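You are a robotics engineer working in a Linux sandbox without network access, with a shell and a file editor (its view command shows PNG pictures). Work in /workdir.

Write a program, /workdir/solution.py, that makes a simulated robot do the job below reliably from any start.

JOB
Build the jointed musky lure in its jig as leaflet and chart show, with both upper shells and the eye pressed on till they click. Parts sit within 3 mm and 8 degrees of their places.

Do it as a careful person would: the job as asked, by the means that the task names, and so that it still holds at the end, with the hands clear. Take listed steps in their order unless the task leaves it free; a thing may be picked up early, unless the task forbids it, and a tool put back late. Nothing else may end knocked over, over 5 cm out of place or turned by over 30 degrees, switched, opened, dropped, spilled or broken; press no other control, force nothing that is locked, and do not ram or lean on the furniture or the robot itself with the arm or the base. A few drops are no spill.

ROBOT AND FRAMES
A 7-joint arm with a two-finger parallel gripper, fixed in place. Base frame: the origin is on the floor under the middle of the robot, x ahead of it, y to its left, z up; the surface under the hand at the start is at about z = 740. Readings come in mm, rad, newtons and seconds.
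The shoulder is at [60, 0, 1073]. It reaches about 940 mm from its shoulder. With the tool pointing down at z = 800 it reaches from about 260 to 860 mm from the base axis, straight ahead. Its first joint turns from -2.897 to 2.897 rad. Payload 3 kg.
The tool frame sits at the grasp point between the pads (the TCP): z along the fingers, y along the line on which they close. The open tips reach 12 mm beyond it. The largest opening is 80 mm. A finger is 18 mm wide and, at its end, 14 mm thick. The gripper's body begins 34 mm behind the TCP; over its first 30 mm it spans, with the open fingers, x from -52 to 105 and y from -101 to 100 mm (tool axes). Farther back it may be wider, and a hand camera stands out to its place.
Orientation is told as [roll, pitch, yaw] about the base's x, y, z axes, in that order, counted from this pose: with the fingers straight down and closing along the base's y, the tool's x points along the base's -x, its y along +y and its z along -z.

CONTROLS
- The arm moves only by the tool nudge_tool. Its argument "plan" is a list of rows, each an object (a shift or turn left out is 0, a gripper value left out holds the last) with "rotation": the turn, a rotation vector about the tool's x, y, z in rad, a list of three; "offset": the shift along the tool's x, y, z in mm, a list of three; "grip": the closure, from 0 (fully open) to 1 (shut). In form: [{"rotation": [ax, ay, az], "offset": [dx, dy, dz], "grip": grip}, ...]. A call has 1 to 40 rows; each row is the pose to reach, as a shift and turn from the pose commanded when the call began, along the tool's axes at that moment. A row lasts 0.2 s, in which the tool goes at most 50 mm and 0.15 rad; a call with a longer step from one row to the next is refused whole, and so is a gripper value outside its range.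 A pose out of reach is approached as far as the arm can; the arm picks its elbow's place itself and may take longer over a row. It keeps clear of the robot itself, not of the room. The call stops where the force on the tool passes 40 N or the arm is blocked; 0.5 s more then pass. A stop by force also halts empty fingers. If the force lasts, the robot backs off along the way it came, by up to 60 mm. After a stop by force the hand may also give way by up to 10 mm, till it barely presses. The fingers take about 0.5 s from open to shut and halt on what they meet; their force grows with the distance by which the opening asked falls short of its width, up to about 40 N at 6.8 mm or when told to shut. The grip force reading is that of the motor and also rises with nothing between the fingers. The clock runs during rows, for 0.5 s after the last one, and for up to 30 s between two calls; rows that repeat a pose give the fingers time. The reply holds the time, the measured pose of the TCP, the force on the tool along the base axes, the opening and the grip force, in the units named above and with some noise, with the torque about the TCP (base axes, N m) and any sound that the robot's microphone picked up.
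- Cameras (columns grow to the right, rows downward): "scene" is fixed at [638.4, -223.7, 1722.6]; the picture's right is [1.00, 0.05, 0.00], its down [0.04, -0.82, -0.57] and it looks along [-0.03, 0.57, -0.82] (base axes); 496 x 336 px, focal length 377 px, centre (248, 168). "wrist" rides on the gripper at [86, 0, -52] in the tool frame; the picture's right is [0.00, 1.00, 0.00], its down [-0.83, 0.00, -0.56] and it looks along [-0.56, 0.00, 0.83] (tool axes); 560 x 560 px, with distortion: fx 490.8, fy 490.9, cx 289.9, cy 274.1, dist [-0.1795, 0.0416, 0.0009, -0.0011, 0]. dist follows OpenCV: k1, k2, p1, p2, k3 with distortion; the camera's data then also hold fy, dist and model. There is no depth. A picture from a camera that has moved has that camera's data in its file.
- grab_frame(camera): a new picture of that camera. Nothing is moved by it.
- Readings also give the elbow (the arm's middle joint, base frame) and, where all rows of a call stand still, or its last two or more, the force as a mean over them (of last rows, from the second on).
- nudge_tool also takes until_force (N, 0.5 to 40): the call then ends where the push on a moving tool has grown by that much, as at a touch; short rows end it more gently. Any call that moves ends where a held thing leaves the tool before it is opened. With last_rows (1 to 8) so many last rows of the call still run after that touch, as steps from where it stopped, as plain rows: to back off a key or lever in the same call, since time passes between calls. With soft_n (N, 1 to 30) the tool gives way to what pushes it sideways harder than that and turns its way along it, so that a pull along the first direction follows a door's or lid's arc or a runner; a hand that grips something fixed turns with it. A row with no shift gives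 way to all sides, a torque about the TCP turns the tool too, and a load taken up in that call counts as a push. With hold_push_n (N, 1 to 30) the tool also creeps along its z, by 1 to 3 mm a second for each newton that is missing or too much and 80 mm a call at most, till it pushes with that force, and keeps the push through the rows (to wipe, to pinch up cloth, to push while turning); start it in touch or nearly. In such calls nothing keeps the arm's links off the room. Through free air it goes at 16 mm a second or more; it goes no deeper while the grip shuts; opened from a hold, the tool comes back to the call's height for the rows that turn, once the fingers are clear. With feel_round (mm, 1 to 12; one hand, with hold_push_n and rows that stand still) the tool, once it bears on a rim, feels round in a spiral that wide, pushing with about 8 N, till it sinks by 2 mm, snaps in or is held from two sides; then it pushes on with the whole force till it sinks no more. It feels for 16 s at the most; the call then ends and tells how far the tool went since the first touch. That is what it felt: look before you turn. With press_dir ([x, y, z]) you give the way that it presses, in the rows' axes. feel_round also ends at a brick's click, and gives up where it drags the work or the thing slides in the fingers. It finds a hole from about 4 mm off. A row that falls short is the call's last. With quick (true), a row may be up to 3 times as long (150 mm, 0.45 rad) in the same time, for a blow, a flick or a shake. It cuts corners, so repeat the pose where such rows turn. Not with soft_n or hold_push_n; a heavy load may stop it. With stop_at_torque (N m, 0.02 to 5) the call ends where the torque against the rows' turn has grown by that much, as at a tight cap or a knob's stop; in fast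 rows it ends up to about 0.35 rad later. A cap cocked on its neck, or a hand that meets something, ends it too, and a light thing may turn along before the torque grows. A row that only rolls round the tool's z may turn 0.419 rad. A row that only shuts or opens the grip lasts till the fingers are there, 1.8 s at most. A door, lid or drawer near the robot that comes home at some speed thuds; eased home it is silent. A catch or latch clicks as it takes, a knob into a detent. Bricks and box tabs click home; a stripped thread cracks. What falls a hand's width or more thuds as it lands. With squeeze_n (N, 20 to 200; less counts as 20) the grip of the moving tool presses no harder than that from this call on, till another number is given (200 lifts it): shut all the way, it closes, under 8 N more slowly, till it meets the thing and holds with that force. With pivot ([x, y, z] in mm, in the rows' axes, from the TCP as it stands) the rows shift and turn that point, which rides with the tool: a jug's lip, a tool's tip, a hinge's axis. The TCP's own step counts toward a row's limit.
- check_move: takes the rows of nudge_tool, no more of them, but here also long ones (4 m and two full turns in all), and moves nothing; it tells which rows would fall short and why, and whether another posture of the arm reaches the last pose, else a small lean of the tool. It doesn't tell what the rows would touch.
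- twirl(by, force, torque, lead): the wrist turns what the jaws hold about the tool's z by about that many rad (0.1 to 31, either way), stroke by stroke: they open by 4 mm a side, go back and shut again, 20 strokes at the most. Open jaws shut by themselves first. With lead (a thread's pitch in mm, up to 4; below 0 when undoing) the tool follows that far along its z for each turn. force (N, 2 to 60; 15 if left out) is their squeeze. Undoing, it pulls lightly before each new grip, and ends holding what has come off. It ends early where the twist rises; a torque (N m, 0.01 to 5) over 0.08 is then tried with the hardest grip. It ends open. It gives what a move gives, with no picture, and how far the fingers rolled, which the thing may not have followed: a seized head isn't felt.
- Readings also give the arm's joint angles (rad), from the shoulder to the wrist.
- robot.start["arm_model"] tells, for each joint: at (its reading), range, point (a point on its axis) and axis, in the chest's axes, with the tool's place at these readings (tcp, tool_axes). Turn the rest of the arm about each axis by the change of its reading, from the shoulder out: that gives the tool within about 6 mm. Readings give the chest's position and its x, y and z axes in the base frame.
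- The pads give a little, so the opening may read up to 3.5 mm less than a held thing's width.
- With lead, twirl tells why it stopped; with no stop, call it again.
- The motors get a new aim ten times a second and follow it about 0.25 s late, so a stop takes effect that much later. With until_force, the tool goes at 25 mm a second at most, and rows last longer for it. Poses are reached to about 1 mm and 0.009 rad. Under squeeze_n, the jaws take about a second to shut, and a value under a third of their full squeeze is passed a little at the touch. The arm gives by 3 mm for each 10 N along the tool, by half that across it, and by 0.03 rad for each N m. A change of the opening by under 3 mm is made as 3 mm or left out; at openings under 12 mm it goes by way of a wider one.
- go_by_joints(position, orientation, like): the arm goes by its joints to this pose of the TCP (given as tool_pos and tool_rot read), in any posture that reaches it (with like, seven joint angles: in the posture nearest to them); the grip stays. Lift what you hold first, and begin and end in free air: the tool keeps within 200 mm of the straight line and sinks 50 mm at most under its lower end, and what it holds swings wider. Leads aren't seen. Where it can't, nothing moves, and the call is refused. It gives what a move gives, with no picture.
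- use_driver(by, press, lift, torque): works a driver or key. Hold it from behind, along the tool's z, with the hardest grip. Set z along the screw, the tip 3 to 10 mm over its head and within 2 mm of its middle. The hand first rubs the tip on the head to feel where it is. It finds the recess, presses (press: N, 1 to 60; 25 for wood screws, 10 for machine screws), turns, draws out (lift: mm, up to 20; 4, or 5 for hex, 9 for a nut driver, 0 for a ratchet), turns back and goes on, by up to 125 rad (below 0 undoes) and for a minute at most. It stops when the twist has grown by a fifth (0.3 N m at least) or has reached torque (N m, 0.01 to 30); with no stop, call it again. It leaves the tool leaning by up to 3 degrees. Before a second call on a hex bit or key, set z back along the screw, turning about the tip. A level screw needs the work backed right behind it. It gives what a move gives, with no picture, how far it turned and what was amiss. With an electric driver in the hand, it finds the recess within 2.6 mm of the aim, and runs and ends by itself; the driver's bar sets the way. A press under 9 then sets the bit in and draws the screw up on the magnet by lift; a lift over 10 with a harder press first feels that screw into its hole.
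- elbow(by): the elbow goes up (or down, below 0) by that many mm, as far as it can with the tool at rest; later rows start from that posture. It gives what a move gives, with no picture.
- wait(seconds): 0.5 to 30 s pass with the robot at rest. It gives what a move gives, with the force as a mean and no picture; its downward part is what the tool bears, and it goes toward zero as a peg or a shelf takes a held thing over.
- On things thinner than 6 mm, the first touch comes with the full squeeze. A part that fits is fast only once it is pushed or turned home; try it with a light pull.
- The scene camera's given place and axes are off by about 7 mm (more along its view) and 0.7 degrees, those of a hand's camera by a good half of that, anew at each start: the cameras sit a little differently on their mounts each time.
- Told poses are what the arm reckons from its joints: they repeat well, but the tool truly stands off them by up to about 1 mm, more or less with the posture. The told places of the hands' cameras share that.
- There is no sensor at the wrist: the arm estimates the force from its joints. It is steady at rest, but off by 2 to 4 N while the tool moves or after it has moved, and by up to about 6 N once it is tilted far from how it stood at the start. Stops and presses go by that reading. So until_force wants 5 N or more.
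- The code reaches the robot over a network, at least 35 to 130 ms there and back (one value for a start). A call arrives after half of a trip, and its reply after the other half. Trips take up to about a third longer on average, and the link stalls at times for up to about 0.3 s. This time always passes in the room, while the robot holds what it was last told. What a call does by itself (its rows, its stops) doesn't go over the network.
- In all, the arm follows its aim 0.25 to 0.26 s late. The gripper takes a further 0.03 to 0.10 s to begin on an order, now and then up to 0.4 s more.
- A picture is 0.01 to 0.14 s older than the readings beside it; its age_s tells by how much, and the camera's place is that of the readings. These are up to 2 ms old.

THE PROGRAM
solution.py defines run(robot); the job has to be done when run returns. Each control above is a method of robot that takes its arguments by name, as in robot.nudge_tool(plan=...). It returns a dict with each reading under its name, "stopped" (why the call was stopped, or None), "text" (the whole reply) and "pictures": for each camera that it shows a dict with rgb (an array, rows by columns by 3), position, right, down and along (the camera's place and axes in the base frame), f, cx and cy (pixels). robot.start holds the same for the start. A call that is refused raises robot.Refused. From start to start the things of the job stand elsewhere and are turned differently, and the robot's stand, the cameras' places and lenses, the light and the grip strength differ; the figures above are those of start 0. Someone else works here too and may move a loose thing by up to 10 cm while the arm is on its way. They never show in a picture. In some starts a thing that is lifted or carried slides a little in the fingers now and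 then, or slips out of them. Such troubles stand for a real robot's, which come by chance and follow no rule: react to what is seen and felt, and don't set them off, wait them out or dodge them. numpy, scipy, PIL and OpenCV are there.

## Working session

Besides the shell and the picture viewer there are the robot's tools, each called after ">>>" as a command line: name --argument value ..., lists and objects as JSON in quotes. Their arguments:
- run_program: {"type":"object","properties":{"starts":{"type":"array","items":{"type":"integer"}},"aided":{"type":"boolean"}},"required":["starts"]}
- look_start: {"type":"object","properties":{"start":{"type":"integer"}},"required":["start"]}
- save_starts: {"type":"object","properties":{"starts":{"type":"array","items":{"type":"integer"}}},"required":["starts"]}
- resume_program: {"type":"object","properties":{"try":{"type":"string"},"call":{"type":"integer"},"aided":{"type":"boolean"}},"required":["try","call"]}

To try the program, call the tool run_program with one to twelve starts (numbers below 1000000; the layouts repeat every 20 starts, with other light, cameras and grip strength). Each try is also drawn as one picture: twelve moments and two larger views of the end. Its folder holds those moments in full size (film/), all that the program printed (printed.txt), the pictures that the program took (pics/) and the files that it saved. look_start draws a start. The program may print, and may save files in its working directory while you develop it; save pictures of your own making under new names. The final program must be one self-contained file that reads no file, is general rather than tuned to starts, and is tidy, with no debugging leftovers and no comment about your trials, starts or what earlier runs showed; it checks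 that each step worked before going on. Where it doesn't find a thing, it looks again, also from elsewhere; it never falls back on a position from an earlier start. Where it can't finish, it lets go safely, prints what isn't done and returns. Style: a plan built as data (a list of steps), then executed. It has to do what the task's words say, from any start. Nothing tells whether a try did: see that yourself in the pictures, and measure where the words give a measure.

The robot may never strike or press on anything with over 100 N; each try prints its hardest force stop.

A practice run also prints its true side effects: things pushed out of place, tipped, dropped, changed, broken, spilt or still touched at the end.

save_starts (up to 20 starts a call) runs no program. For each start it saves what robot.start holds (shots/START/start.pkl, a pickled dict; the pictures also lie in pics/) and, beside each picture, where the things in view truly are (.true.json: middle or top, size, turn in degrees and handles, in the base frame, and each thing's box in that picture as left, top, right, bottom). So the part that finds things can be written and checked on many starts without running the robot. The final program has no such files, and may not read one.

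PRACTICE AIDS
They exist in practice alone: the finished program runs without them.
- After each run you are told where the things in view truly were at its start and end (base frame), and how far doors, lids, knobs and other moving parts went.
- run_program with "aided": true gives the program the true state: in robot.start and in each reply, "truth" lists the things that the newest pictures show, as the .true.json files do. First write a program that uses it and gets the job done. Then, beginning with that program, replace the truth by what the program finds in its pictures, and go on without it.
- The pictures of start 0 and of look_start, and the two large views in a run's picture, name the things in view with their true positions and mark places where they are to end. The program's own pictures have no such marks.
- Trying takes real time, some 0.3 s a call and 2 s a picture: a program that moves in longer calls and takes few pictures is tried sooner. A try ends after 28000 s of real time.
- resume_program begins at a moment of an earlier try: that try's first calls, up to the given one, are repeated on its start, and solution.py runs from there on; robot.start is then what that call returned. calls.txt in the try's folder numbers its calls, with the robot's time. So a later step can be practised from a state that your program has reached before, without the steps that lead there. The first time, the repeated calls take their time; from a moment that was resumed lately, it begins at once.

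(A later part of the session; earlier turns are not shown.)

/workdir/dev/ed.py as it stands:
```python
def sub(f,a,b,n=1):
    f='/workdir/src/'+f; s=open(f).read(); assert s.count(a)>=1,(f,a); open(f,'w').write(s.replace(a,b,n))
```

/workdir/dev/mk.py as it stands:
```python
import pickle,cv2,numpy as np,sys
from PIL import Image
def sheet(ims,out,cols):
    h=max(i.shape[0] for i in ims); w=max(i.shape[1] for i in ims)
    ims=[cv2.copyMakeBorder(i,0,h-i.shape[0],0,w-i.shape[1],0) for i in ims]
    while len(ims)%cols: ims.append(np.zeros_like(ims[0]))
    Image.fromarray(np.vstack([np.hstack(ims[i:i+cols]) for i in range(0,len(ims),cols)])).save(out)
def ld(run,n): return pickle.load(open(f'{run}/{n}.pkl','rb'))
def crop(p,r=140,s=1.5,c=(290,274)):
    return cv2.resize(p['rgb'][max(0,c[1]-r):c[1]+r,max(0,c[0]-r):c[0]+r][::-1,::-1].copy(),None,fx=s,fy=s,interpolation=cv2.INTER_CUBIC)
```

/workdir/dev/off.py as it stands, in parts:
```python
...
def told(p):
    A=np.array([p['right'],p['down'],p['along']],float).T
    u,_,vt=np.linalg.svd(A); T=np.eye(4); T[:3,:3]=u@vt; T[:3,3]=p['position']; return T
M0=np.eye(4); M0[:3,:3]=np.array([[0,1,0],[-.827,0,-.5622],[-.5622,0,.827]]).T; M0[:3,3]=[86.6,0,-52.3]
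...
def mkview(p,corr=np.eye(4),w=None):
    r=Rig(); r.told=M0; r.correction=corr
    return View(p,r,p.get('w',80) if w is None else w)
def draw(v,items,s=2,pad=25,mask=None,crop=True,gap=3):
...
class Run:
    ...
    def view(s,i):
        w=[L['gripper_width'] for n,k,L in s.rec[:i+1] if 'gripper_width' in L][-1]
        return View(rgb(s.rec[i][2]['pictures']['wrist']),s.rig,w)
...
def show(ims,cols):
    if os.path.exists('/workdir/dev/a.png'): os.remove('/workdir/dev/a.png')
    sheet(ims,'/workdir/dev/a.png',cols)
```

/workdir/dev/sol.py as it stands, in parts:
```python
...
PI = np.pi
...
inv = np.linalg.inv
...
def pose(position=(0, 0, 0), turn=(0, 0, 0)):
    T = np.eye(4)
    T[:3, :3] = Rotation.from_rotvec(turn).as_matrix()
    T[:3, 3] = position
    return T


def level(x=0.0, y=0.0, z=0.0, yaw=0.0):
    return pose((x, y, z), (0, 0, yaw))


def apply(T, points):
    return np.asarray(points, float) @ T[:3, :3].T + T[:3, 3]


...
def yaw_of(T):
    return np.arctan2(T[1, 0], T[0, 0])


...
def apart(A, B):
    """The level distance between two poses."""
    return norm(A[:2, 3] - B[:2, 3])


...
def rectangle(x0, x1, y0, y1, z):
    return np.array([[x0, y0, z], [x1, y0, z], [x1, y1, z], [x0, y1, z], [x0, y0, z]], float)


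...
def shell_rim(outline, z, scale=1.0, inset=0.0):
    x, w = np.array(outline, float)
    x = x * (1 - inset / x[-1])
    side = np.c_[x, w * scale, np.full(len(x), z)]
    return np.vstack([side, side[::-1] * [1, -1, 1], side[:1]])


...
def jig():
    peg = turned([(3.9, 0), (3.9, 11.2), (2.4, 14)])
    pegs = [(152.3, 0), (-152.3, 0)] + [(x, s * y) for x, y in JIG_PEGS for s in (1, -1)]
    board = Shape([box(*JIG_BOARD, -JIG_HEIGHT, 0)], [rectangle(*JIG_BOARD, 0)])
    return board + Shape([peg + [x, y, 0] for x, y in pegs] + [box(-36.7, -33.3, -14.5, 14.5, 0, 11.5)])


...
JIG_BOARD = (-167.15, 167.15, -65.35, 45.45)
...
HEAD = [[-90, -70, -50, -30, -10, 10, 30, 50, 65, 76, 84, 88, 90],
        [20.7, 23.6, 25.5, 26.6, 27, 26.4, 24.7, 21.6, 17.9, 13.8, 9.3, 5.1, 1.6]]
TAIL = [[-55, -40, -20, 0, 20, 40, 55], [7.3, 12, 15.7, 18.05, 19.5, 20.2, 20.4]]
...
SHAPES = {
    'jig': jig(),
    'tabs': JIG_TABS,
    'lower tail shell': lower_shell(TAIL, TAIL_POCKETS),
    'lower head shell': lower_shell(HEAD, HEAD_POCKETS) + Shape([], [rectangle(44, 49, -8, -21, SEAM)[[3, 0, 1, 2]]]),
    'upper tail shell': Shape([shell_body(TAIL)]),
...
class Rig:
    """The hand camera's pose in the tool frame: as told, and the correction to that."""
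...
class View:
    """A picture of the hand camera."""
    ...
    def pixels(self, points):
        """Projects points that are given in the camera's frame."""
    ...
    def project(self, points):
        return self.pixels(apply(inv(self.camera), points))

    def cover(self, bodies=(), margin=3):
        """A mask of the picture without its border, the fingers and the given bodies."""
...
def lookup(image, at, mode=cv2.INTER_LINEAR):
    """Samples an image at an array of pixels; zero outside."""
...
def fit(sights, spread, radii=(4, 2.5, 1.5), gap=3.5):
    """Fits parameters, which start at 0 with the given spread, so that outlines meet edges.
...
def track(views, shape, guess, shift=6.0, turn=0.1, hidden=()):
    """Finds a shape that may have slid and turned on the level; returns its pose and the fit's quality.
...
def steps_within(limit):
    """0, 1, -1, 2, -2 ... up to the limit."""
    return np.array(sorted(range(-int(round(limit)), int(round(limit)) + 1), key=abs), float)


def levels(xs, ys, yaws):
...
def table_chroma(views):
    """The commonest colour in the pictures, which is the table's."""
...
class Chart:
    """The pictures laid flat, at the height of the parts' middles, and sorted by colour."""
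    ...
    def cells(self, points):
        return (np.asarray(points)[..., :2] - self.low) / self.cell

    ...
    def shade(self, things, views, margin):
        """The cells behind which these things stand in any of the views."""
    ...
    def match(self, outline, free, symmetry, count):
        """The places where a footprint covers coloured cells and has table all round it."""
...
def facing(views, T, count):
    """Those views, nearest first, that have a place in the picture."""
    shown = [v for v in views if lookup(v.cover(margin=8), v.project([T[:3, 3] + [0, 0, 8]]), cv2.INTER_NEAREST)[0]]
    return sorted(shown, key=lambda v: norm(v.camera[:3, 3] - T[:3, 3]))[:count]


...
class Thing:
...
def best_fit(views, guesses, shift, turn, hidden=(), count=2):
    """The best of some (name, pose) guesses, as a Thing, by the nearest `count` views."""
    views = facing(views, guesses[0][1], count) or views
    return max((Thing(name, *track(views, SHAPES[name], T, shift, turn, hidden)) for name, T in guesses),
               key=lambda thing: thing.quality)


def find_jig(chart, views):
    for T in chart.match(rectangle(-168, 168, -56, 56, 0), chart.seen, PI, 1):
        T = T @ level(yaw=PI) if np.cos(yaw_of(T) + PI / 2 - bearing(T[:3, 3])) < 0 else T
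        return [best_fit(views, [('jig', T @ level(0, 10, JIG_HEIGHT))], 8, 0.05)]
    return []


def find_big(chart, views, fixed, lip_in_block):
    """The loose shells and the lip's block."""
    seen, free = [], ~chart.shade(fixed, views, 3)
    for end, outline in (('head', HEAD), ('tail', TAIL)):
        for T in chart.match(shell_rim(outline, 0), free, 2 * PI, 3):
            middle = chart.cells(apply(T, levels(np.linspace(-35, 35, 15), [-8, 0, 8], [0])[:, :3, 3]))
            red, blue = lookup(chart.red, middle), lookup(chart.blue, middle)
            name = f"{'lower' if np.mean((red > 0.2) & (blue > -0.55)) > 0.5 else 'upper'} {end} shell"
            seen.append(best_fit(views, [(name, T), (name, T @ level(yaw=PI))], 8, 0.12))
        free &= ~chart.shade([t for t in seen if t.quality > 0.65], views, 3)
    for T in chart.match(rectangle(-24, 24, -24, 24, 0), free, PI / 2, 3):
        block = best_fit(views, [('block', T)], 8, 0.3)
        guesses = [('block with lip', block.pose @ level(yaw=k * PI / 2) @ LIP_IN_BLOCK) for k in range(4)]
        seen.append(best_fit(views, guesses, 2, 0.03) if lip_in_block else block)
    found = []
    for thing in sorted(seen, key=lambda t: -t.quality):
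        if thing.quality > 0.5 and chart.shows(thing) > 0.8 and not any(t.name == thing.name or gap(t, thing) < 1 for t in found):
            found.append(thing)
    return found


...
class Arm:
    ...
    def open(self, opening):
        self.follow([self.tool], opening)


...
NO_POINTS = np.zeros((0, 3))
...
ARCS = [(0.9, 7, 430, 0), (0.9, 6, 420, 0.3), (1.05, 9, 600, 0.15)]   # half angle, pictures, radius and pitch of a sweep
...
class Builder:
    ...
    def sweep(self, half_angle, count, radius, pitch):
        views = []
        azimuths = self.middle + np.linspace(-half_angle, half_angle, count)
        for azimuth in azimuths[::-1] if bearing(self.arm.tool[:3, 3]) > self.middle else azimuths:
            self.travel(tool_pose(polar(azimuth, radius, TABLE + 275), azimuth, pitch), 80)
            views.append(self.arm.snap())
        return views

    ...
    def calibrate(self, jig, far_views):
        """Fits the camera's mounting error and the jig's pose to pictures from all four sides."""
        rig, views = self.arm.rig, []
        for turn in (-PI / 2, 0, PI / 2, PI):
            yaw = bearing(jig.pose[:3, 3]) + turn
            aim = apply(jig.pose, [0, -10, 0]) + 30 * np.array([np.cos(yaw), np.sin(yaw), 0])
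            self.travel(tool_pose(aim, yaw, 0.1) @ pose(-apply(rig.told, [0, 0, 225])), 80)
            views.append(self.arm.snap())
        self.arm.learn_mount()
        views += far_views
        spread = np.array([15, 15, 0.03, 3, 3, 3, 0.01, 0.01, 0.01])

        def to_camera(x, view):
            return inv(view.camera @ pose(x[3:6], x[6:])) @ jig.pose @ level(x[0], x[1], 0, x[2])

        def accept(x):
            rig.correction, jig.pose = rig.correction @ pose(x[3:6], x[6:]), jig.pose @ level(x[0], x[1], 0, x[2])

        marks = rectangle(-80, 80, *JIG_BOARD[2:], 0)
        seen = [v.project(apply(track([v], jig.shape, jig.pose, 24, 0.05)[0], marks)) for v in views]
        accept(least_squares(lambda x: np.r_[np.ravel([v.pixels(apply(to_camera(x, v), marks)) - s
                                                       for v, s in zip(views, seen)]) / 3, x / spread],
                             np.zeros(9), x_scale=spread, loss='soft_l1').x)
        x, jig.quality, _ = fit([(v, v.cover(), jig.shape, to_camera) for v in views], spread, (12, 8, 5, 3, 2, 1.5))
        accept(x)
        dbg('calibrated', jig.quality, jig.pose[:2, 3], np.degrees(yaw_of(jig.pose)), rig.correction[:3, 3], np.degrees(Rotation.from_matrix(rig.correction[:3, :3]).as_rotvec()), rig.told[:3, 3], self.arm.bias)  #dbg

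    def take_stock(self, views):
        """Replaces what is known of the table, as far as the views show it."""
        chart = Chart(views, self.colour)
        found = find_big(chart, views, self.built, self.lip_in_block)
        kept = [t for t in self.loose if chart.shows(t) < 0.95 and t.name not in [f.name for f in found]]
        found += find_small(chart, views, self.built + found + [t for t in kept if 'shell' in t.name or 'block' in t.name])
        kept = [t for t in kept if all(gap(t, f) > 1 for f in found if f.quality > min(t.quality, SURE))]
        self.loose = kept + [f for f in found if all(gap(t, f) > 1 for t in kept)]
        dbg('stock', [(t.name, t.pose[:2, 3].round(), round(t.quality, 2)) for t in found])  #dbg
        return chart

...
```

```bash
cd /workdir; cat >> dev/off.py <<'EOF'

def upic(run,n):
    """a picture of an unaided run"""
    p=json.load(open(f'/workdir/runs/{run}/pics/{n:03d}_wrist.json')); p['rgb']=cv2.imread(f'/workdir/runs/{run}/pics/{n:03d}_wrist.png')[...,::-1].copy(); return p
def unums(run):
    return sorted(int(os.path.basename(f)[:3]) for f in glob.glob(f'/workdir/runs/{run}/pics/*_wrist.png'))
def ubuilder(run):
    """a Builder whose moves do nothing and whose pictures come in order from an unaided run"""
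    nums=unums(run)[1:]
    b=Builder.__new__(Builder)
    class A:
        rig=Rig(); tool=np.eye(4); bias=np.zeros(3); opening=80
        def snap(s):
            n=nums.pop(0); b.last=n; v=View(upic(run,n),s.rig,80); s.tool=v.tool; return v
        def learn_mount(s): pass
    b.arm=A(); b.arm.rig.told=M0; b.middle=0.8
    b.colour=b.chart=None; b.built=[]; b.loose=[]; b.walls=NO_POINTS; b.held=None; b.lost=None; b.lip_in_block=True
    b.travel=lambda *a,**k: None
    return b
EOF
cat > dev/t73.py <<'EOF'
from off import *
import sol
sol.dbg=lambda *a: print(*a)
run=sys.argv[1]
b=ubuilder(run)
views=b.sweep(*ARCS[0]); b.colour=table_chroma(views); print('colour',b.colour)
b.built=find_jig(Chart(views,b.colour),views); jig=b.built[0]; print(jig.pose,jig.quality)
b.calibrate(jig,facing(views,jig.pose,3)); b.built.append(Thing('tabs',jig.pose))
chart=b.take_stock(views)
pickle.dump((b.arm.rig.correction,jig.pose,b.colour),open('/tmp/c.pkl','wb'))
free=~chart.shade(b.built,views,3)
for end, outline in (('head', HEAD), ('tail', TAIL)):
    for T in chart.match(shell_rim(outline, 0), free, 2 * PI, 4):
        middle = chart.cells(apply(T, levels(np.linspace(-35, 35, 15), [-8, 0, 8], [0])[:, :3, 3]))
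        red, blue = lookup(chart.red, middle), lookup(chart.blue, middle)
        print(end,T[:2,3],np.median(red).round(2),np.median(blue).round(2),np.mean((red > 0.2) & (blue > -0.55)).round(2),[round(best_fit(views,[(f'{n} {end} shell',T),(f'{n} {end} shell',T@level(yaw=PI))],8,.12).quality,2) for n in ('lower','upper')])
im=np.dstack([chart.warm*255,chart.gray*255,chart.table*90]).astype(np.uint8)[::-1]
show([im],1)
EOF
cd dev; python3 t73.py 032_start2000
```

```text
colour [-0.15 -0.25]
[[  0.71   0.71   0.   525.85]
 [ -0.71   0.71   0.   427.66]
 [  0.     0.     1.   752.  ]
 [  0.     0.     0.     1.  ]] 0.3506478714583543
calibrated 0.40954294617188003 [528.17 431.26] -44.94267679354616 [0.46 2.7  6.27] [0.16 0.05 0.09] [ 86.6   0.  -52.3] [0. 0. 0.]
stock [('upper head shell', array([901., 127.]), 0.79), ('lower tail shell', array([283., 743.]), 0.74), ('block with lip', array([725., 364.]), 0.57), ('upper tail shell', array([749., 211.]), 0.51), ('joint link', array([397., 370.]), 0.42), ('wire hanger', array([436., 309.]), 0.35), ('wire hanger', array([323., 482.]), 0.44), ('wire hanger', array([473., 587.]), 0.55), ('wire hanger', array([433., 732.]), 0.62), ('glass eye', array([697., 293.]), 0.63), ('rattle chamber', array([573., 522.]), 0.55), ('small slug', array([566., 252.]), 0.39), ('large slug', array([808., 345.]), 0.83), ('large slug', array([  82., 1054.]), 0.25)]
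head [230.3  553.08] 0.43 -0.19 1.0 [0.39, 0.33]
head [896.3  125.58] 0.2 -1.13 0.07 [0.41, 0.79]
head [936.8  152.58] 0.18 -1.17 0.0 [0.2, 0.28]
head [243.8  508.08] 0.43 -0.18 1.0 [0.23, 0.19]
tail [756.8  215.58] 0.05 -0.9 0.0 [0.5, 0.51]
tail [279.8  746.58] 0.49 -0.24 1.0 [0.74, 0.62]
tail [216.8  593.58] 0.43 -0.18 1.0 [0.23, 0.16]
tail [936.8  161.58] 0.3 -1.11 0.04 [0.23, 0.2]
```

```bash
cd /workdir/dev; cat > t74.py <<'EOF'
from off import *
run='032_start2000'
corr,J,col=pickle.load(open('/tmp/c.pkl','rb'))
ims=[]
for n in (19,21,24,26):
    v=mkview(upic(run,n),corr,80); ims.append(draw(v,[(SHAPES['jig'],J)],s=1,crop=False))
show(ims,2)
EOF
python3 t74.py; cat ../runs/032_start2000/calls.txt | head -60; cat ../runs/032_start2000/pics/019_wrist.json
```

```text
1 4.0 s nudge_tool
2 4.1 s grab_frame
3 6.3 s nudge_tool
4 6.5 s grab_frame
5 8.7 s nudge_tool
6 8.8 s grab_frame
7 11.0 s nudge_tool
8 11.1 s grab_frame
9 13.4 s nudge_tool
10 13.5 s grab_frame
11 15.7 s nudge_tool
12 15.8 s grab_frame
13 18.1 s nudge_tool
14 18.2 s grab_frame
15 23.3 s nudge_tool
16 23.4 s grab_frame
17 27.5 s nudge_tool
18 27.6 s grab_frame
19 31.6 s nudge_tool
20 31.7 s grab_frame
21 35.7 s nudge_tool
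22 35.8 s grab_frame
23 44.6 s nudge_tool
24 44.7 s grab_frame
25 47.0 s nudge_tool
26 47.1 s grab_frame
27 49.4 s nudge_tool
28 49.5 s grab_frame
29 51.7 s nudge_tool
30 51.8 s grab_frame
31 54.1 s nudge_tool
32 54.1 s grab_frame
33 56.4 s nudge_tool
34 56.5 s grab_frame
35 61.6 s nudge_tool
36 61.8 s grab_frame
37 64.0 s nudge_tool
38 64.1 s grab_frame
39 66.3 s nudge_tool
40 66.4 s grab_frame
41 68.7 s nudge_tool
42 68.8 s grab_frame
43 71.1 s nudge_tool
44 71.2 s grab_frame
45 73.4 s nudge_tool
46 73.5 s grab_frame
47 75.8 s nudge_tool
48 75.9 s grab_frame
49 78.1 s nudge_tool
50 78.3 s grab_frame
51 80.5 s nudge_tool
52 80.6 s grab_frame
53 86.7 s nudge_tool
54 86.8 s grab_frame
55 89.0 s nudge_tool
56 89.1 s grab_frame
57 91.4 s nudge_tool
58 91.5 s grab_frame
59 93.7 s nudge_tool
60 93.8 s grab_frame
{"position": [465.9, 477.5, 948.3], "right": [0.7324, 0.6808, -0.0075], "down": [0.6011, -0.6414, 0.4766], "along": [0.3197, -0.3536, -0.879], "f": 490.8, "cx": 289.9, "cy": 274.1, "fy": 490.9, "dist": [-0.1795, 0.0416, 0.0009, -0.0011, 0], "model": "radial", "age_s": 0.086}
```

View /workdir/dev/a.png

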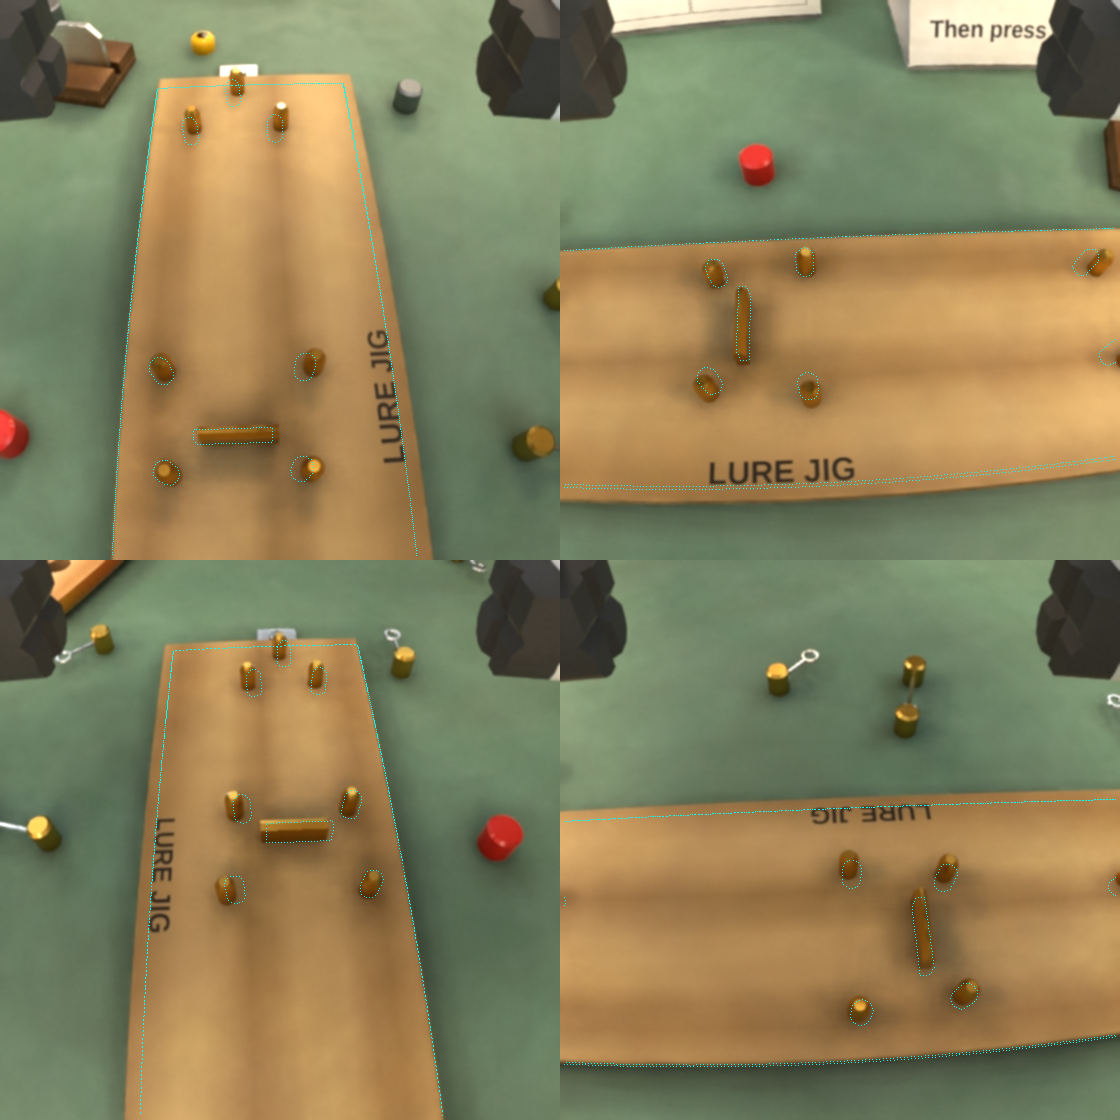

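```bash
cd /workdir; grep -h calibrated runs/0{13,15,16,17,18,19,2?,3?}_*/log.txt 2>/dev/null | sed 's/.*calibrated//' | cut -c1-110 | sort -u | head -90
```

```text
 0.78 [455.38 499.25] -45.03 [-1.31 -1.81  4.11] [-0.03  0.11 -0.12] [ 86.53   0.09 -52.45] [-0.29  0.86 -0.02
 0.79 [455.37 499.25] -45.03 [-1.4  -1.79  4.13] [-0.04  0.12 -0.12] [ 86.55   0.1  -52.45] [-0.29  0.89 -0.04
 0.79 [562.64 392.31] -45.03 [2.68 2.37 6.93] [-0.06  0.04  0.55] [ 86.49   0.01 -52.15] [0.89 0.05 0.11]
 0.8 [526.26 428.56] -45.0 [-2.1   2.98 -6.7 ] [-0.34  0.06 -0.05] [ 86.58  -0.08 -52.18] [-0.58  0.54  0.15]
 0.8 [526.99 426.65] -45.14 [-0.1   1.87  2.22] [ 0.13 -0.08  0.59] [ 86.44  -0.04 -52.68] [-0.64 -0.05 -0.42]
 0.8 [561.4  394.08] -45.02 [ 2.28 -2.28 -1.21] [0.07 0.17 0.15] [ 86.38   0.07 -52.23] [-0.49  0.61  0.24]
 0.8 [561.61 393.01] -44.93 [-4.05 -2.7   2.64] [-0.   -0.2  -0.58] [ 86.39  -0.05 -52.17] [-0.5   0.44  0.11]
 0.8 [562.6  392.37] -45.02 [2.61 2.27 6.91] [-0.07  0.06  0.54] [ 86.52   0.01 -52.29] [ 0.92  0.08 -0.04]
 0.81 [525.77 427.19] -45.07 [ 1.56 -2.49  1.62] [ 0.11 -0.15  0.47] [ 86.48  -0.   -53.22] [-0.84 -0.03 -0.73
 0.81 [526.09 428.61] -44.95 [-3.48  2.4  -6.65] [-0.19  0.39  0.08] [ 86.38   0.01 -52.37] [-0.17  0.71  0.02
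 0.82 [526.18 427.65] -45.01 [-1.21 -3.53  7.2 ] [-0.37 -0.06 -0.54] [ 86.44  -0.06 -52.87] [-0.46  0.97 -0.42
 0.82 [526.25 427.64] -45.02 [-1.11 -3.55  7.28] [-0.38 -0.07 -0.54] [ 86.43  -0.07 -53.14] [-0.42  0.94 -0.67
 0.82 [527.17 427.11] -44.97 [-1.69 -0.26  6.84] [-0.43 -0.24 -0.14] [ 86.53   0.09 -53.34] [ 0.64 -0.78 -0.82
 0.82 [560.78 392.62] -44.91 [ 2.86  1.71 -2.45] [ 0.06 -0.08 -0.14] [ 86.41   0.03 -51.88] [-0.78  0.04  0.37
 0.83 [491.76 463.27] -45.12 [ 0.79 -0.05  4.97] [-0.39 -0.15  0.04] [ 86.42  -0.03 -52.4 ] [-0.51  0.72 -0.05
 0.83 [491.85 463.26] -44.97 [-0.79  2.12 -2.38] [ 0.26 -0.24  0.43] [ 86.48  -0.   -52.17] [ 0.38 -0.41  0.1 
 0.83 [525.94 427.24] -45.03 [-3.16  1.2  -1.45] [ 0.04 -0.36  0.18] [ 86.49  -0.03 -52.7 ] [-0.49 -0.44 -0.33
 0.83 [526.16 428.13] -44.99 [ 3.31  0.77 -3.26] [ 0.31 -0.03 -0.31] [ 86.46   0.08 -52.27] [-0.28  0.67  0.1 
 0.83 [526.75 428.72] -45.02 [ 1.3  -2.92 -7.07] [-0.05 -0.22  0.04] [ 86.52   0.   -53.22] [-0.25  0.95 -0.69
 0.83 [527.19 428.94] -44.93 [0.37 1.34 8.68] [ 0.24 -0.32  0.36] [ 86.39  -0.   -52.12] [0.67 0.52 0.21]
 0.83 [562.11 393.15] -45.01 [-3.74  1.59 12.5 ] [-0.1  -0.54  0.47] [ 86.39  -0.   -51.47] [-0.58  0.36  0.75
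 0.84 [492.07 463.86] -45.02 [-3.43  2.14 10.41] [ 0.05 -0.1   0.05] [ 86.44  -0.06 -52.09] [0.68 0.52 0.33]
 0.84 [525.17 428.19] -44.9 [ 0.68 -0.82 -4.01] [ 0.06 -0.57  0.21] [ 86.47  -0.14 -52.52] [-1.02  0.14 -0.14]
 0.84 [526.13 426.9 ] -45.0 [-1.26 -0.07 10.02] [-0.02 -0.   -0.26] [ 86.4    0.01 -52.18] [-0.58 -0.35  0.16]
 0.84 [526.94 427.36] -44.97 [-0.33 -0.28 -0.  ] [-0.14  0.12 -0.17] [ 86.33   0.06 -52.31] [ 0.43 -0.52  0.04
 0.84 [561.72 392.98] -45.02 [-0.9   2.58  4.88] [ 0.15 -0.39  0.17] [ 86.52   0.04 -52.66] [-0.69  0.68 -0.31
 0.84 [562.37 392.96] -45.03 [-1.1  -0.74 -4.25] [ 0.22 -0.25 -0.08] [ 86.52  -0.05 -52.51] [ 0.62  0.37 -0.26
 0.85 [456.38 499.49] -45.12 [-1.76 -0.67  7.27] [ 0.24  0.03 -0.14] [ 86.43   0.05 -52.16] [-0.47  0.76  0.26
 0.85 [491.28 462.56] -44.91 [-0.59  2.92 -5.1 ] [ 0.23 -0.05  0.03] [ 86.3    0.01 -52.51] [ 0.21 -1.04 -0.05
 0.85 [491.61 463.1 ] -44.99 [-0.6   0.53 -2.28] [ 0.04 -0.05 -0.19] [ 86.37  -0.02 -52.09] [ 0.63 -0.25  0.26
 0.85 [491.62 463.77] -45.07 [-1.82  2.07 10.31] [0.16 0.01 0.13] [ 86.52   0.02 -51.85] [-0.03  0.99  0.58]
 0.85 [491.69 462.83] -44.93 [ 1.02  0.46 -0.02] [0.05 0.28 0.15] [ 86.39  -0.07 -52.31] [ 0.87 -0.09  0.16]
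 0.85 [491.8  462.47] -44.98 [-0.64  1.84 -3.79] [-0.13  0.06 -0.21] [ 86.42  -0.   -52.44] [ 0.18 -0.84 -0.07
 0.85 [492.07 462.78] -44.99 [-0.66  0.59 -2.68] [-0.2  0.2  0.1] [ 86.46   0.05 -52.4 ] [ 0.74 -0.06  0.03]
 0.85 [492.1  462.81] -44.97 [-0.72  0.5  -2.63] [-0.22  0.21  0.08] [ 86.49   0.02 -52.2 ] [ 0.7  -0.08  0.18
 0.85 [492.23 462.61] -44.94 [-2.19 -0.27 11.23] [ 0.43 -0.1  -0.71] [ 86.37   0.05 -52.14] [ 0.56 -0.7   0.25
 0.85 [492.29 462.61] -44.94 [-2.19 -0.26 11.29] [ 0.43 -0.11 -0.7 ] [ 86.33   0.11 -51.94] [ 0.55 -0.76  0.45
 0.85 [526.01 426.71] -44.98 [-1.44  0.95 -2.6 ] [-0.41  0.02 -0.23] [ 86.47   0.05 -52.24] [ 0.05 -0.91  0.21
 0.85 [526.22 428.73] -45.02 [ 0.51  0.37 -6.61] [-0.09  0.07  0.32] [ 86.41  -0.06 -53.32] [-0.53  0.86 -0.97
 0.85 [527.4 428.8] -44.9 [2.09 1.05 4.18] [ 0.16  0.52 -0.19] [ 86.49  -0.08 -52.45] [0.9  0.45 0.03]
 0.85 [561.19 392.09] -45.08 [ 5.5  -1.31  2.4 ] [ 0.05 -0.03  0.13] [ 86.27  -0.11 -51.24] [-1.1   0.22  1.21
 0.85 [561.9  391.85] -44.88 [ 0.73 -0.59 -0.73] [0.15 0.2  0.11] [ 86.43  -0.01 -52.89] [ 0.73  0.09 -0.51]
 0.85 [562.45 391.33] -45.05 [0.59 2.59 1.61] [-0.43  0.14 -0.04] [ 86.37  -0.08 -51.79] [ 0.1  -0.8   0.59]
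 0.86 [455.61 499.07] -44.97 [ 3.18 -2.87 -3.61] [-0.28 -0.17  0.12] [ 86.35   0.05 -52.45] [-0.66  0.45 -0.18
 0.86 [455.62 499.05] -44.97 [ 3.27 -2.89 -3.66] [-0.28 -0.18  0.12] [ 86.35   0.06 -52.4 ] [-0.65  0.48 -0.11
 0.86 [456.21 499.2 ] -44.97 [ 2.66  2.   -1.61] [ 0.16  0.01 -0.13] [ 86.43   0.03 -51.97] [-0.19  0.66  0.4 
 0.86 [456.24 499.07] -44.97 [-8.09 -4.67  0.93] [ 0.18 -0.28 -0.13] [ 86.4    0.03 -52.32] [0.14 0.58 0.03]
 0.86 [456.5  498.81] -44.97 [ 3.18 -2.    3.67] [-0.14 -0.1   0.31] [ 86.4    0.05 -52.29] [0.81 0.25 0.07]
 0.86 [490.11 462.62] -44.92 [ 3.19 -3.12  1.04] [ 0.26 -0.17 -0.04] [ 86.41  -0.03 -52.17] [-0.47 -0.49  0.11
 0.86 [490.85 462.9 ] -45.0 [-2.02 -0.11  1.76] [ 0.07 -0.    0.17] [ 86.44  -0.04 -51.53] [-0.72 -0.39  0.82]
 0.86 [491.52 461.84] -44.98 [1.44 0.32 0.82] [0.02 0.25 0.25] [ 86.41   0.01 -52.2 ] [ 0.06 -0.87  0.25]
 0.86 [491.73 462.04] -45.0 [0.05 2.63 5.25] [ 0.16 -0.19 -0.21] [ 86.47   0.09 -52.09] [-0.03 -0.75  0.2 ]
 0.86 [491.87 461.75] -45.1 [-4.3   1.07  8.66] [-0.37  0.21  0.49] [ 86.44  -0.03 -52.96] [-0.18 -0.67 -0.62]
 0.86 [492.67 464.19] -44.96 [-1.49  0.24  0.37] [0.16 0.01 0.09] [ 86.41   0.04 -52.53] [ 0.64  0.32 -0.13]
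 0.86 [527.37 429.  ] -44.94 [-3.37  2.45  5.74] [-0.03 -0.38  0.13] [ 86.29  -0.01 -52.62] [ 0.2   0.57 -0.28
 0.86 [527.39 428.95] -44.95 [-3.24  2.47  5.68] [-0.02 -0.41  0.12] [ 86.31  -0.01 -52.75] [ 0.22  0.59 -0.42
 0.86 [561.08 392.63] -45.01 [2.07 7.   7.85] [-0.89 -0.2   0.16] [ 88.75   0.1  -50.38] [-0.74  0.54  0.37]
 0.86 [561.7  391.59] -45.03 [-2.82 -3.15  2.1 ] [-0.19  0.47  0.42] [ 86.38   0.03 -51.7 ] [-0.22 -0.54  0.64
 0.87 [454.86 499.16] -44.91 [-0.14 -2.33  1.87] [ 0.38 -0.23  0.09] [ 86.36  -0.05 -51.93] [-0.63 -0.38  0.34
 0.87 [454.9  499.18] -44.92 [-0.07 -2.27  1.87] [ 0.39 -0.24  0.1 ] [ 86.37  -0.02 -52.22] [-0.61 -0.36  0.08
 0.87 [456.12 497.43] -45.03 [ 0.79 -1.9   8.55] [ 0.72 -0.4  -0.3 ] [ 86.41  -0.08 -51.81] [-0.19 -0.56  0.49
 0.87 [456.55 498.76] -44.98 [ 3.09 -1.99  3.62] [-0.14 -0.09  0.33] [ 86.43   0.11 -52.27] [0.82 0.26 0.12]
 0.87 [489.8  464.11] -44.83 [-1.63 -2.87  4.24] [-0.68 -0.14 -0.01] [ 86.44  -0.08 -51.96] [-0.34  0.69  0.42
 0.87 [491.25 462.4 ] -45.01 [ 1.54  2.1  -3.8 ] [-0.32  0.08  0.13] [ 86.38  -0.01 -52.92] [ 0.05 -0.95 -0.4 
 0.87 [491.7  462.18] -45.03 [-0.66  2.43  7.09] [-0.22 -0.38 -0.04] [ 86.44   0.08 -52.52] [ 0.14 -0.92 -0.1 
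 0.87 [491.84 462.9 ] -44.94 [ 0.17 -2.01  0.81] [ 0.36  0.33 -0.33] [ 86.37  -0.02 -52.25] [ 0.68 -0.21  0.03
 0.87 [526.11 427.3 ] -44.89 [-1.87  0.28 -2.2 ] [-0.31  0.43 -0.21] [ 86.37   0.01 -51.52] [-0.34 -0.95  0.93
 0.87 [526.28 428.67] -44.98 [ 0.69  0.92 -3.21] [-0.05  0.45  0.03] [ 86.41  -0.11 -52.83] [-0.11  0.64 -0.5 
 0.87 [526.29 428.66] -44.98 [ 0.68  0.98 -3.22] [-0.04  0.46  0.03] [ 86.39  -0.11 -52.97] [-0.18  0.63 -0.57
 0.87 [526.5  428.05] -44.99 [ 1.53 -0.88 -1.97] [-0.15 -0.37 -0.3 ] [ 86.41   0.   -51.41] [-0.2   0.53  0.79
 0.87 [526.95 428.64] -45.02 [4.87 2.58 4.11] [ 0.09 -0.19 -0.21] [ 86.42   0.01 -51.96] [0.19 0.84 0.4 ]
 0.87 [527.25 427.86] -45.1 [-1.19 -5.14 -1.16] [-0.28  0.03 -0.1 ] [ 86.45   0.05 -51.92] [0.02 0.8  0.42]
 0.87 [527.57 428.54] -44.95 [ 0.27  3.04 -1.29] [ 0.01 -0.21  0.07] [ 86.38   0.04 -52.  ] [0.95 0.04 0.4 ]
 0.87 [561.82 392.44] -44.96 [ 0.87  0.97 -2.49] [-0.36 -0.19 -0.78] [ 86.44  -0.04 -51.8 ] [0.62 0.35 0.53]
 0.87 [562.95 392.92] -44.99 [-1.92 -1.46  0.06] [-0.01 -0.28  0.41] [ 86.48   0.01 -52.9 ] [ 0.65  0.62 -0.55
 0.88 [455.05 498.95] -44.96 [ 0.43  0.35 -6.52] [-0.11  0.11  0.09] [ 86.43  -0.02 -52.58] [-0.82  0.39 -0.2 
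 0.88 [455.83 498.37] -44.97 [-1.12  0.28 -0.99] [-0.4   0.04 -0.13] [ 86.41   0.06 -51.76] [ 0.25 -0.76  0.6 
 0.88 [526.44 426.7 ] -44.99 [ 2.59 -4.18 -2.81] [-0.07 -0.28  0.01] [ 86.29   0.01 -51.46] [-0.99 -0.04  0.98
 0.88 [527.55 428.31] -45.01 [ 1.67 -1.35  4.66] [-0.41 -0.2   0.14] [ 86.4   -0.06 -51.66] [0.25 0.73 0.59]
 0.88 [527.55 428.52] -44.95 [ 0.33  3.09 -1.21] [ 0.02 -0.21  0.07] [ 86.43   0.02 -52.25] [0.98 0.05 0.18]
 0.88 [561.17 392.96] -44.85 [-2.46 -2.54  0.81] [-0.03 -0.28 -0.01] [ 86.43  -0.07 -52.25] [-0.3  -0.43  0.05
 0.88 [561.85 391.85] -44.94 [-2.   -0.98 -5.1 ] [-0.01  0.41 -0.22] [ 86.34  -0.04 -52.44] [-0.15 -0.73 -0.04
 0.88 [562.92 392.91] -44.99 [-1.99 -1.44  0.04] [-0.   -0.27  0.43] [ 86.47   0.   -52.76] [ 0.65  0.6  -0.36
 0.88 [562.99 393.07] -44.95 [ 3.78 -2.07  3.96] [ 0.12 -0.   -0.34] [ 86.39   0.05 -52.63] [ 0.91  0.24 -0.15
 0.88 [563.41 392.33] -45.05 [-0.7  -1.36 -1.92] [-0.17  0.14 -0.02] [ 86.38   0.04 -52.21] [0.77 0.02 0.12]
 0.89 [526.16 429.52] -44.93 [ 1.    6.99 -7.86] [-0.3  -0.07  0.29] [ 88.17  -0.02 -50.62] [-0.16  0.63  0.58
 0.89 [526.8  426.45] -44.99 [-1.07 -3.73 -2.66] [-0.31  0.33  0.2 ] [ 86.45  -0.11 -52.17] [ 0.06 -0.87  0.3 
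 0.89 [561.75 391.26] -45.07 [ -0.33  -0.31 -13.54] [-0.08 -0.09 -0.23] [ 83.76   0.11 -48.05] [-0.72 -0.09  0
 0.9 [455.31 497.96] -45.04 [2.35 5.4  0.88] [-0.41  0.4   0.07] [ 87.23   0.02 -52.  ] [-0.51 -0.43 -0.25]
 0.9 [455.34 497.96] -45.04 [2.23 5.41 0.86] [-0.41  0.41  0.07] [ 87.26   0.09 -51.93] [-0.48 -0.45 -0.2 ]
```

```bash
cd /workdir/dev; cat > t75.py <<'EOF'
from off import *
run='032_start2000'
corr,J,col=pickle.load(open('/tmp/c.pkl','rb'))
for dz in (0,4,8,12,16,20):
    rig=Rig(); rig.told=M0; rig.correction=pose((0,0,dz))
    views=[View(upic(run,n),rig,80) for n in (19,21,24,26,7,9,12)]
    jig=Thing('jig',J.copy())
    spread = np.array([15, 15, 0.03, 3, 3, 3, 0.01, 0.01, 0.01])
    def to_camera(x, view):
        return inv(view.camera @ pose(x[3:6], x[6:])) @ jig.pose @ level(x[0], x[1], 0, x[2])
    def accept(x):
        rig.correction, jig.pose = rig.correction @ pose(x[3:6], x[6:]), jig.pose @ level(x[0], x[1], 0, x[2])
    marks = rectangle(-80, 80, *JIG_BOARD[2:], 0)
    tr=[track([v], jig.shape, jig.pose, 24, 0.05) for v in views]
    seen = [v.project(apply(t[0], marks)) for v,t in zip(views,tr)]
    accept(least_squares(lambda x: np.r_[np.ravel([v.pixels(apply(to_camera(x, v), marks)) - s for v, s in zip(views, seen)]) / 3, x / spread],np.zeros(9), x_scale=spread, loss='soft_l1').x)
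    x, q, _ = fit([(v, v.cover(), jig.shape, to_camera) for v in views], spread, (12, 8, 5, 3, 2, 1.5))
    accept(x)
    print(dz,np.round([t[1] for t in tr],2),round(q,2),jig.pose[:2,3],np.degrees(yaw_of(jig.pose)).round(2),rig.correction[:3,3],np.degrees(Rotation.from_matrix(rig.correction[:3,:3]).as_rotvec()))
EOF
python3 t75.py
```

```text
0 [0.45 0.48 0.48 0.28 0.46 0.4  0.5 ] 0.81 [527.02 428.21] -45.05 [ 0.72 -0.51 16.23] [-0.28 -0.03  0.18]
4 [0.39 0.49 0.5  0.31 0.45 0.41 0.48] 0.81 [527.02 428.22] -45.05 [ 0.71 -0.51 16.23] [-0.28 -0.03  0.18]
8 [0.47 0.26 0.47 0.28 0.52 0.46 0.66] 0.81 [527.01 428.22] -45.05 [ 0.71 -0.51 16.24] [-0.28 -0.03  0.18]
12 [0.17 0.24 0.35 0.3  0.74 0.71 0.81] 0.81 [527.01 428.22] -45.05 [ 0.71 -0.51 16.24] [-0.28 -0.03  0.18]
16 [0.86 0.68 0.91 0.7  0.85 0.82 0.81] 0.81 [527.01 428.22] -45.05 [ 0.71 -0.51 16.24] [-0.28 -0.03  0.18]
20 [0.32 0.28 0.4  0.29 0.68 0.52 0.63] 0.81 [527.01 428.22] -45.05 [ 0.71 -0.51 16.24] [-0.28 -0.03  0.18]
```

```bash
cd /workdir; cp -r src dev/src_032; cd dev; python3 - <<'EOF'
from ed import sub
s=open('/workdir/src/6_job.py').read()
a=s.index("        self.arm.learn_mount()\n"); b=s.index("    def take_stock")
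new='''        self.arm.learn_mount()
        fits = []
        for depth in 8 * steps_within(3):
            rig.correction = pose((0, 0, depth))
            fits.append(fit_camera(views + far_views, jig.pose))
            if fits[-1][0] > 0.75:
                break
        jig.quality, jig.pose, rig.correction = max(fits, key=itemgetter(0))
        dbg('calibrated', jig.quality, jig.pose[:2, 3], np.degrees(yaw_of(jig.pose)), rig.correction[:3, 3], np.degrees(Rotation.from_matrix(rig.correction[:3, :3]).as_rotvec()), rig.told[:3, 3], self.arm.bias, len(fits))  #dbg

'''
s=s[:a]+new+s[b:]
open('/workdir/src/6_job.py','w').write(s)
sub('3_find.py','''def find_big(''','''def fit_camera(views, jig):
    """Fits the jig's pose and the camera's mounting error together; returns the fit's quality and both."""
    rig, shape, marks = views[0].rig, SHAPES['jig'], rectangle(-80, 80, *JIG_BOARD[2:], 0)
    spread = np.array([15, 15, 0.03, 3, 3, 6, 0.01, 0.01, 0.01])

    def to_camera(x, view):
        return inv(view.camera @ pose(x[3:6], x[6:])) @ jig @ level(x[0], x[1], 0, x[2])

    def corrected(x):
        return jig @ level(x[0], x[1], 0, x[2]), rig.correction @ pose(x[3:6], x[6:])

    def misses(x):
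        return np.r_[np.ravel([v.pixels(apply(to_camera(x, v), marks)) - s for v, s in zip(views, seen)]) / 3, x / spread]

    seen = [v.project(apply(track([v], shape, jig, 24, 0.05)[0], marks)) for v in views]
    jig, rig.correction = corrected(least_squares(misses, np.zeros(9), x_scale=spread, loss='soft_l1').x)
    x, quality, _ = fit([(v, v.cover(), shape, to_camera) for v in views], spread, (12, 8, 5, 3, 2, 1.5))
    return quality, *corrected(x)


def find_big(''')
EOF
cat > t76.py <<'EOF'
# calibration under added mounting errors
from off import *
import sol
run=sys.argv[1]; rng=np.random.default_rng(int(sys.argv[2]))
def go(P):
    b=ubuilder(run); snap=b.arm.snap; b.arm.rig.correction=np.eye(4); b.arm.rig.told=M0@P
    def s():
        v=snap(); v.told=v.told@P; return v
    b.arm.snap=s; log=[]; sol.dbg=lambda *a: log.append(a)
    views=b.sweep(*ARCS[0]); b.colour=table_chroma(views)
    f=find_jig(Chart(views,b.colour),views)
    if not f: return None
    jig=f[0]; t=time.time(); b.calibrate(jig,facing(views,jig.pose,3))
    return P@b.arm.rig.correction,jig,log[-1][-1],time.time()-t
C,J,n,t=go(np.eye(4)); print(run,C[:3,3],round(J.quality,2),n,round(t,1))
for z in (-26,-20,-14,14,20,26):
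    want=pose((*rng.normal(0,4,2),z),rng.normal(0,.009,3))
    r=go(C@inv(want))
    print('  ',want[:3,3].round(0),r and ((inv(C)@r[0])[:3,3].round(1),apart(J.pose,r[1].pose).round(2),round(r[1].quality,2),r[2],round(r[3],1)),flush=True)
EOF
for r in 032_start2000 032_start2001 032_start2002 032_start2003; do (OMP_NUM_THREADS=1 python3 t76.py $r 1 > /tmp/$r.txt 2>&1 &) ; sleep 2; done; sleep 200; cat /tmp/032_start200?.txt
```

```text
032_start2000 [ 0.71 -0.51 16.24] 0.81 3 2.5
   [  1.   3. -26.] (array([0.1, 0. , 0. ]), np.float64(0.01), 0.82, 4, 5.4)
   [  2.  -2. -20.] (array([0.1, 0. , 0. ]), np.float64(0.02), 0.81, 1, 2.5)
   [  0.   2. -14.] (array([0.1, 0. , 0. ]), np.float64(0.02), 0.82, 2, 3.5)
   [ 2.  0. 14.] (array([-0., -0., -0.]), np.float64(0.01), 0.81, 1, 2.4)
   [ 0. -1. 20.] (array([-0., -0., -0.]), np.float64(0.0), 0.81, 5, 11.0)
   [-8. -1. 26.] (array([ 0. , -0. , -0.1]), np.float64(0.06), 0.81, 3, 5.0)
032_start2001 [-1.01 -0.18  3.66] 0.86 1 0.9
   [  1.   3. -26.] (array([-0., -0.,  0.]), np.float64(0.03), 0.86, 4, 7.9)
   [  2.  -2. -20.] (array([-0., -0.,  0.]), np.float64(0.0), 0.86, 2, 3.3)
   [  0.   2. -14.] (array([0., 0., 0.]), np.float64(0.01), 0.86, 2, 4.5)
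   [ 2.  0. 14.] (array([-0., -0., -0.]), np.float64(0.0), 0.86, 1, 3.0)
   [ 0. -1. 20.] (array([ 0., -0.,  0.]), np.float64(0.01), 0.86, 3, 5.9)
   [-8. -1. 26.] (array([ 0., -0., -0.]), np.float64(0.0), 0.86, 5, 4.9)
032_start2002 [-2.83 -3.78 -6.95] 0.87 1 1.7
   [  1.   3. -26.] (array([ 0.1, -0.1,  0. ]), np.float64(0.02), 0.88, 2, 4.5)
   [  2.  -2. -20.] (array([ 0. , -0.1,  0. ]), np.float64(0.01), 0.88, 2, 3.3)
   [  0.   2. -14.] (array([ 0., -0.,  0.]), np.float64(0.0), 0.87, 1, 0.9)
   [ 2.  0. 14.] (array([ 0., -0., -0.]), np.float64(0.0), 0.87, 1, 2.1)
   [ 0. -1. 20.] (array([ 0., -0.,  0.]), np.float64(0.0), 0.87, 3, 3.6)
   [-8. -1. 26.] (array([ 0., -0.,  0.]), np.float64(0.0), 0.87, 5, 10.5)
032_start2003 [-1.99 -0.83 -9.95] 0.86 1 1.5
   [  1.   3. -26.] (array([ 0., -0.,  0.]), np.float64(0.0), 0.86, 4, 4.2)
   [  2.  -2. -20.] (array([ 0., -0.,  0.]), np.float64(0.0), 0.86, 1, 1.7)
   [  0.   2. -14.] (array([ 0., -0.,  0.]), np.float64(0.0), 0.86, 1, 1.3)
   [ 2.  0. 14.] (array([ 0., -0., -0.]), np.float64(0.0), 0.86, 1, 2.2)
   [ 0. -1. 20.] (array([ 0., -0., -0.]), np.float64(0.0), 0.86, 3, 5.4)
   [-8. -1. 26.] (array([-0.1, -0. , -0. ]), np.float64(0.03), 0.86, 3, 3.5)
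```

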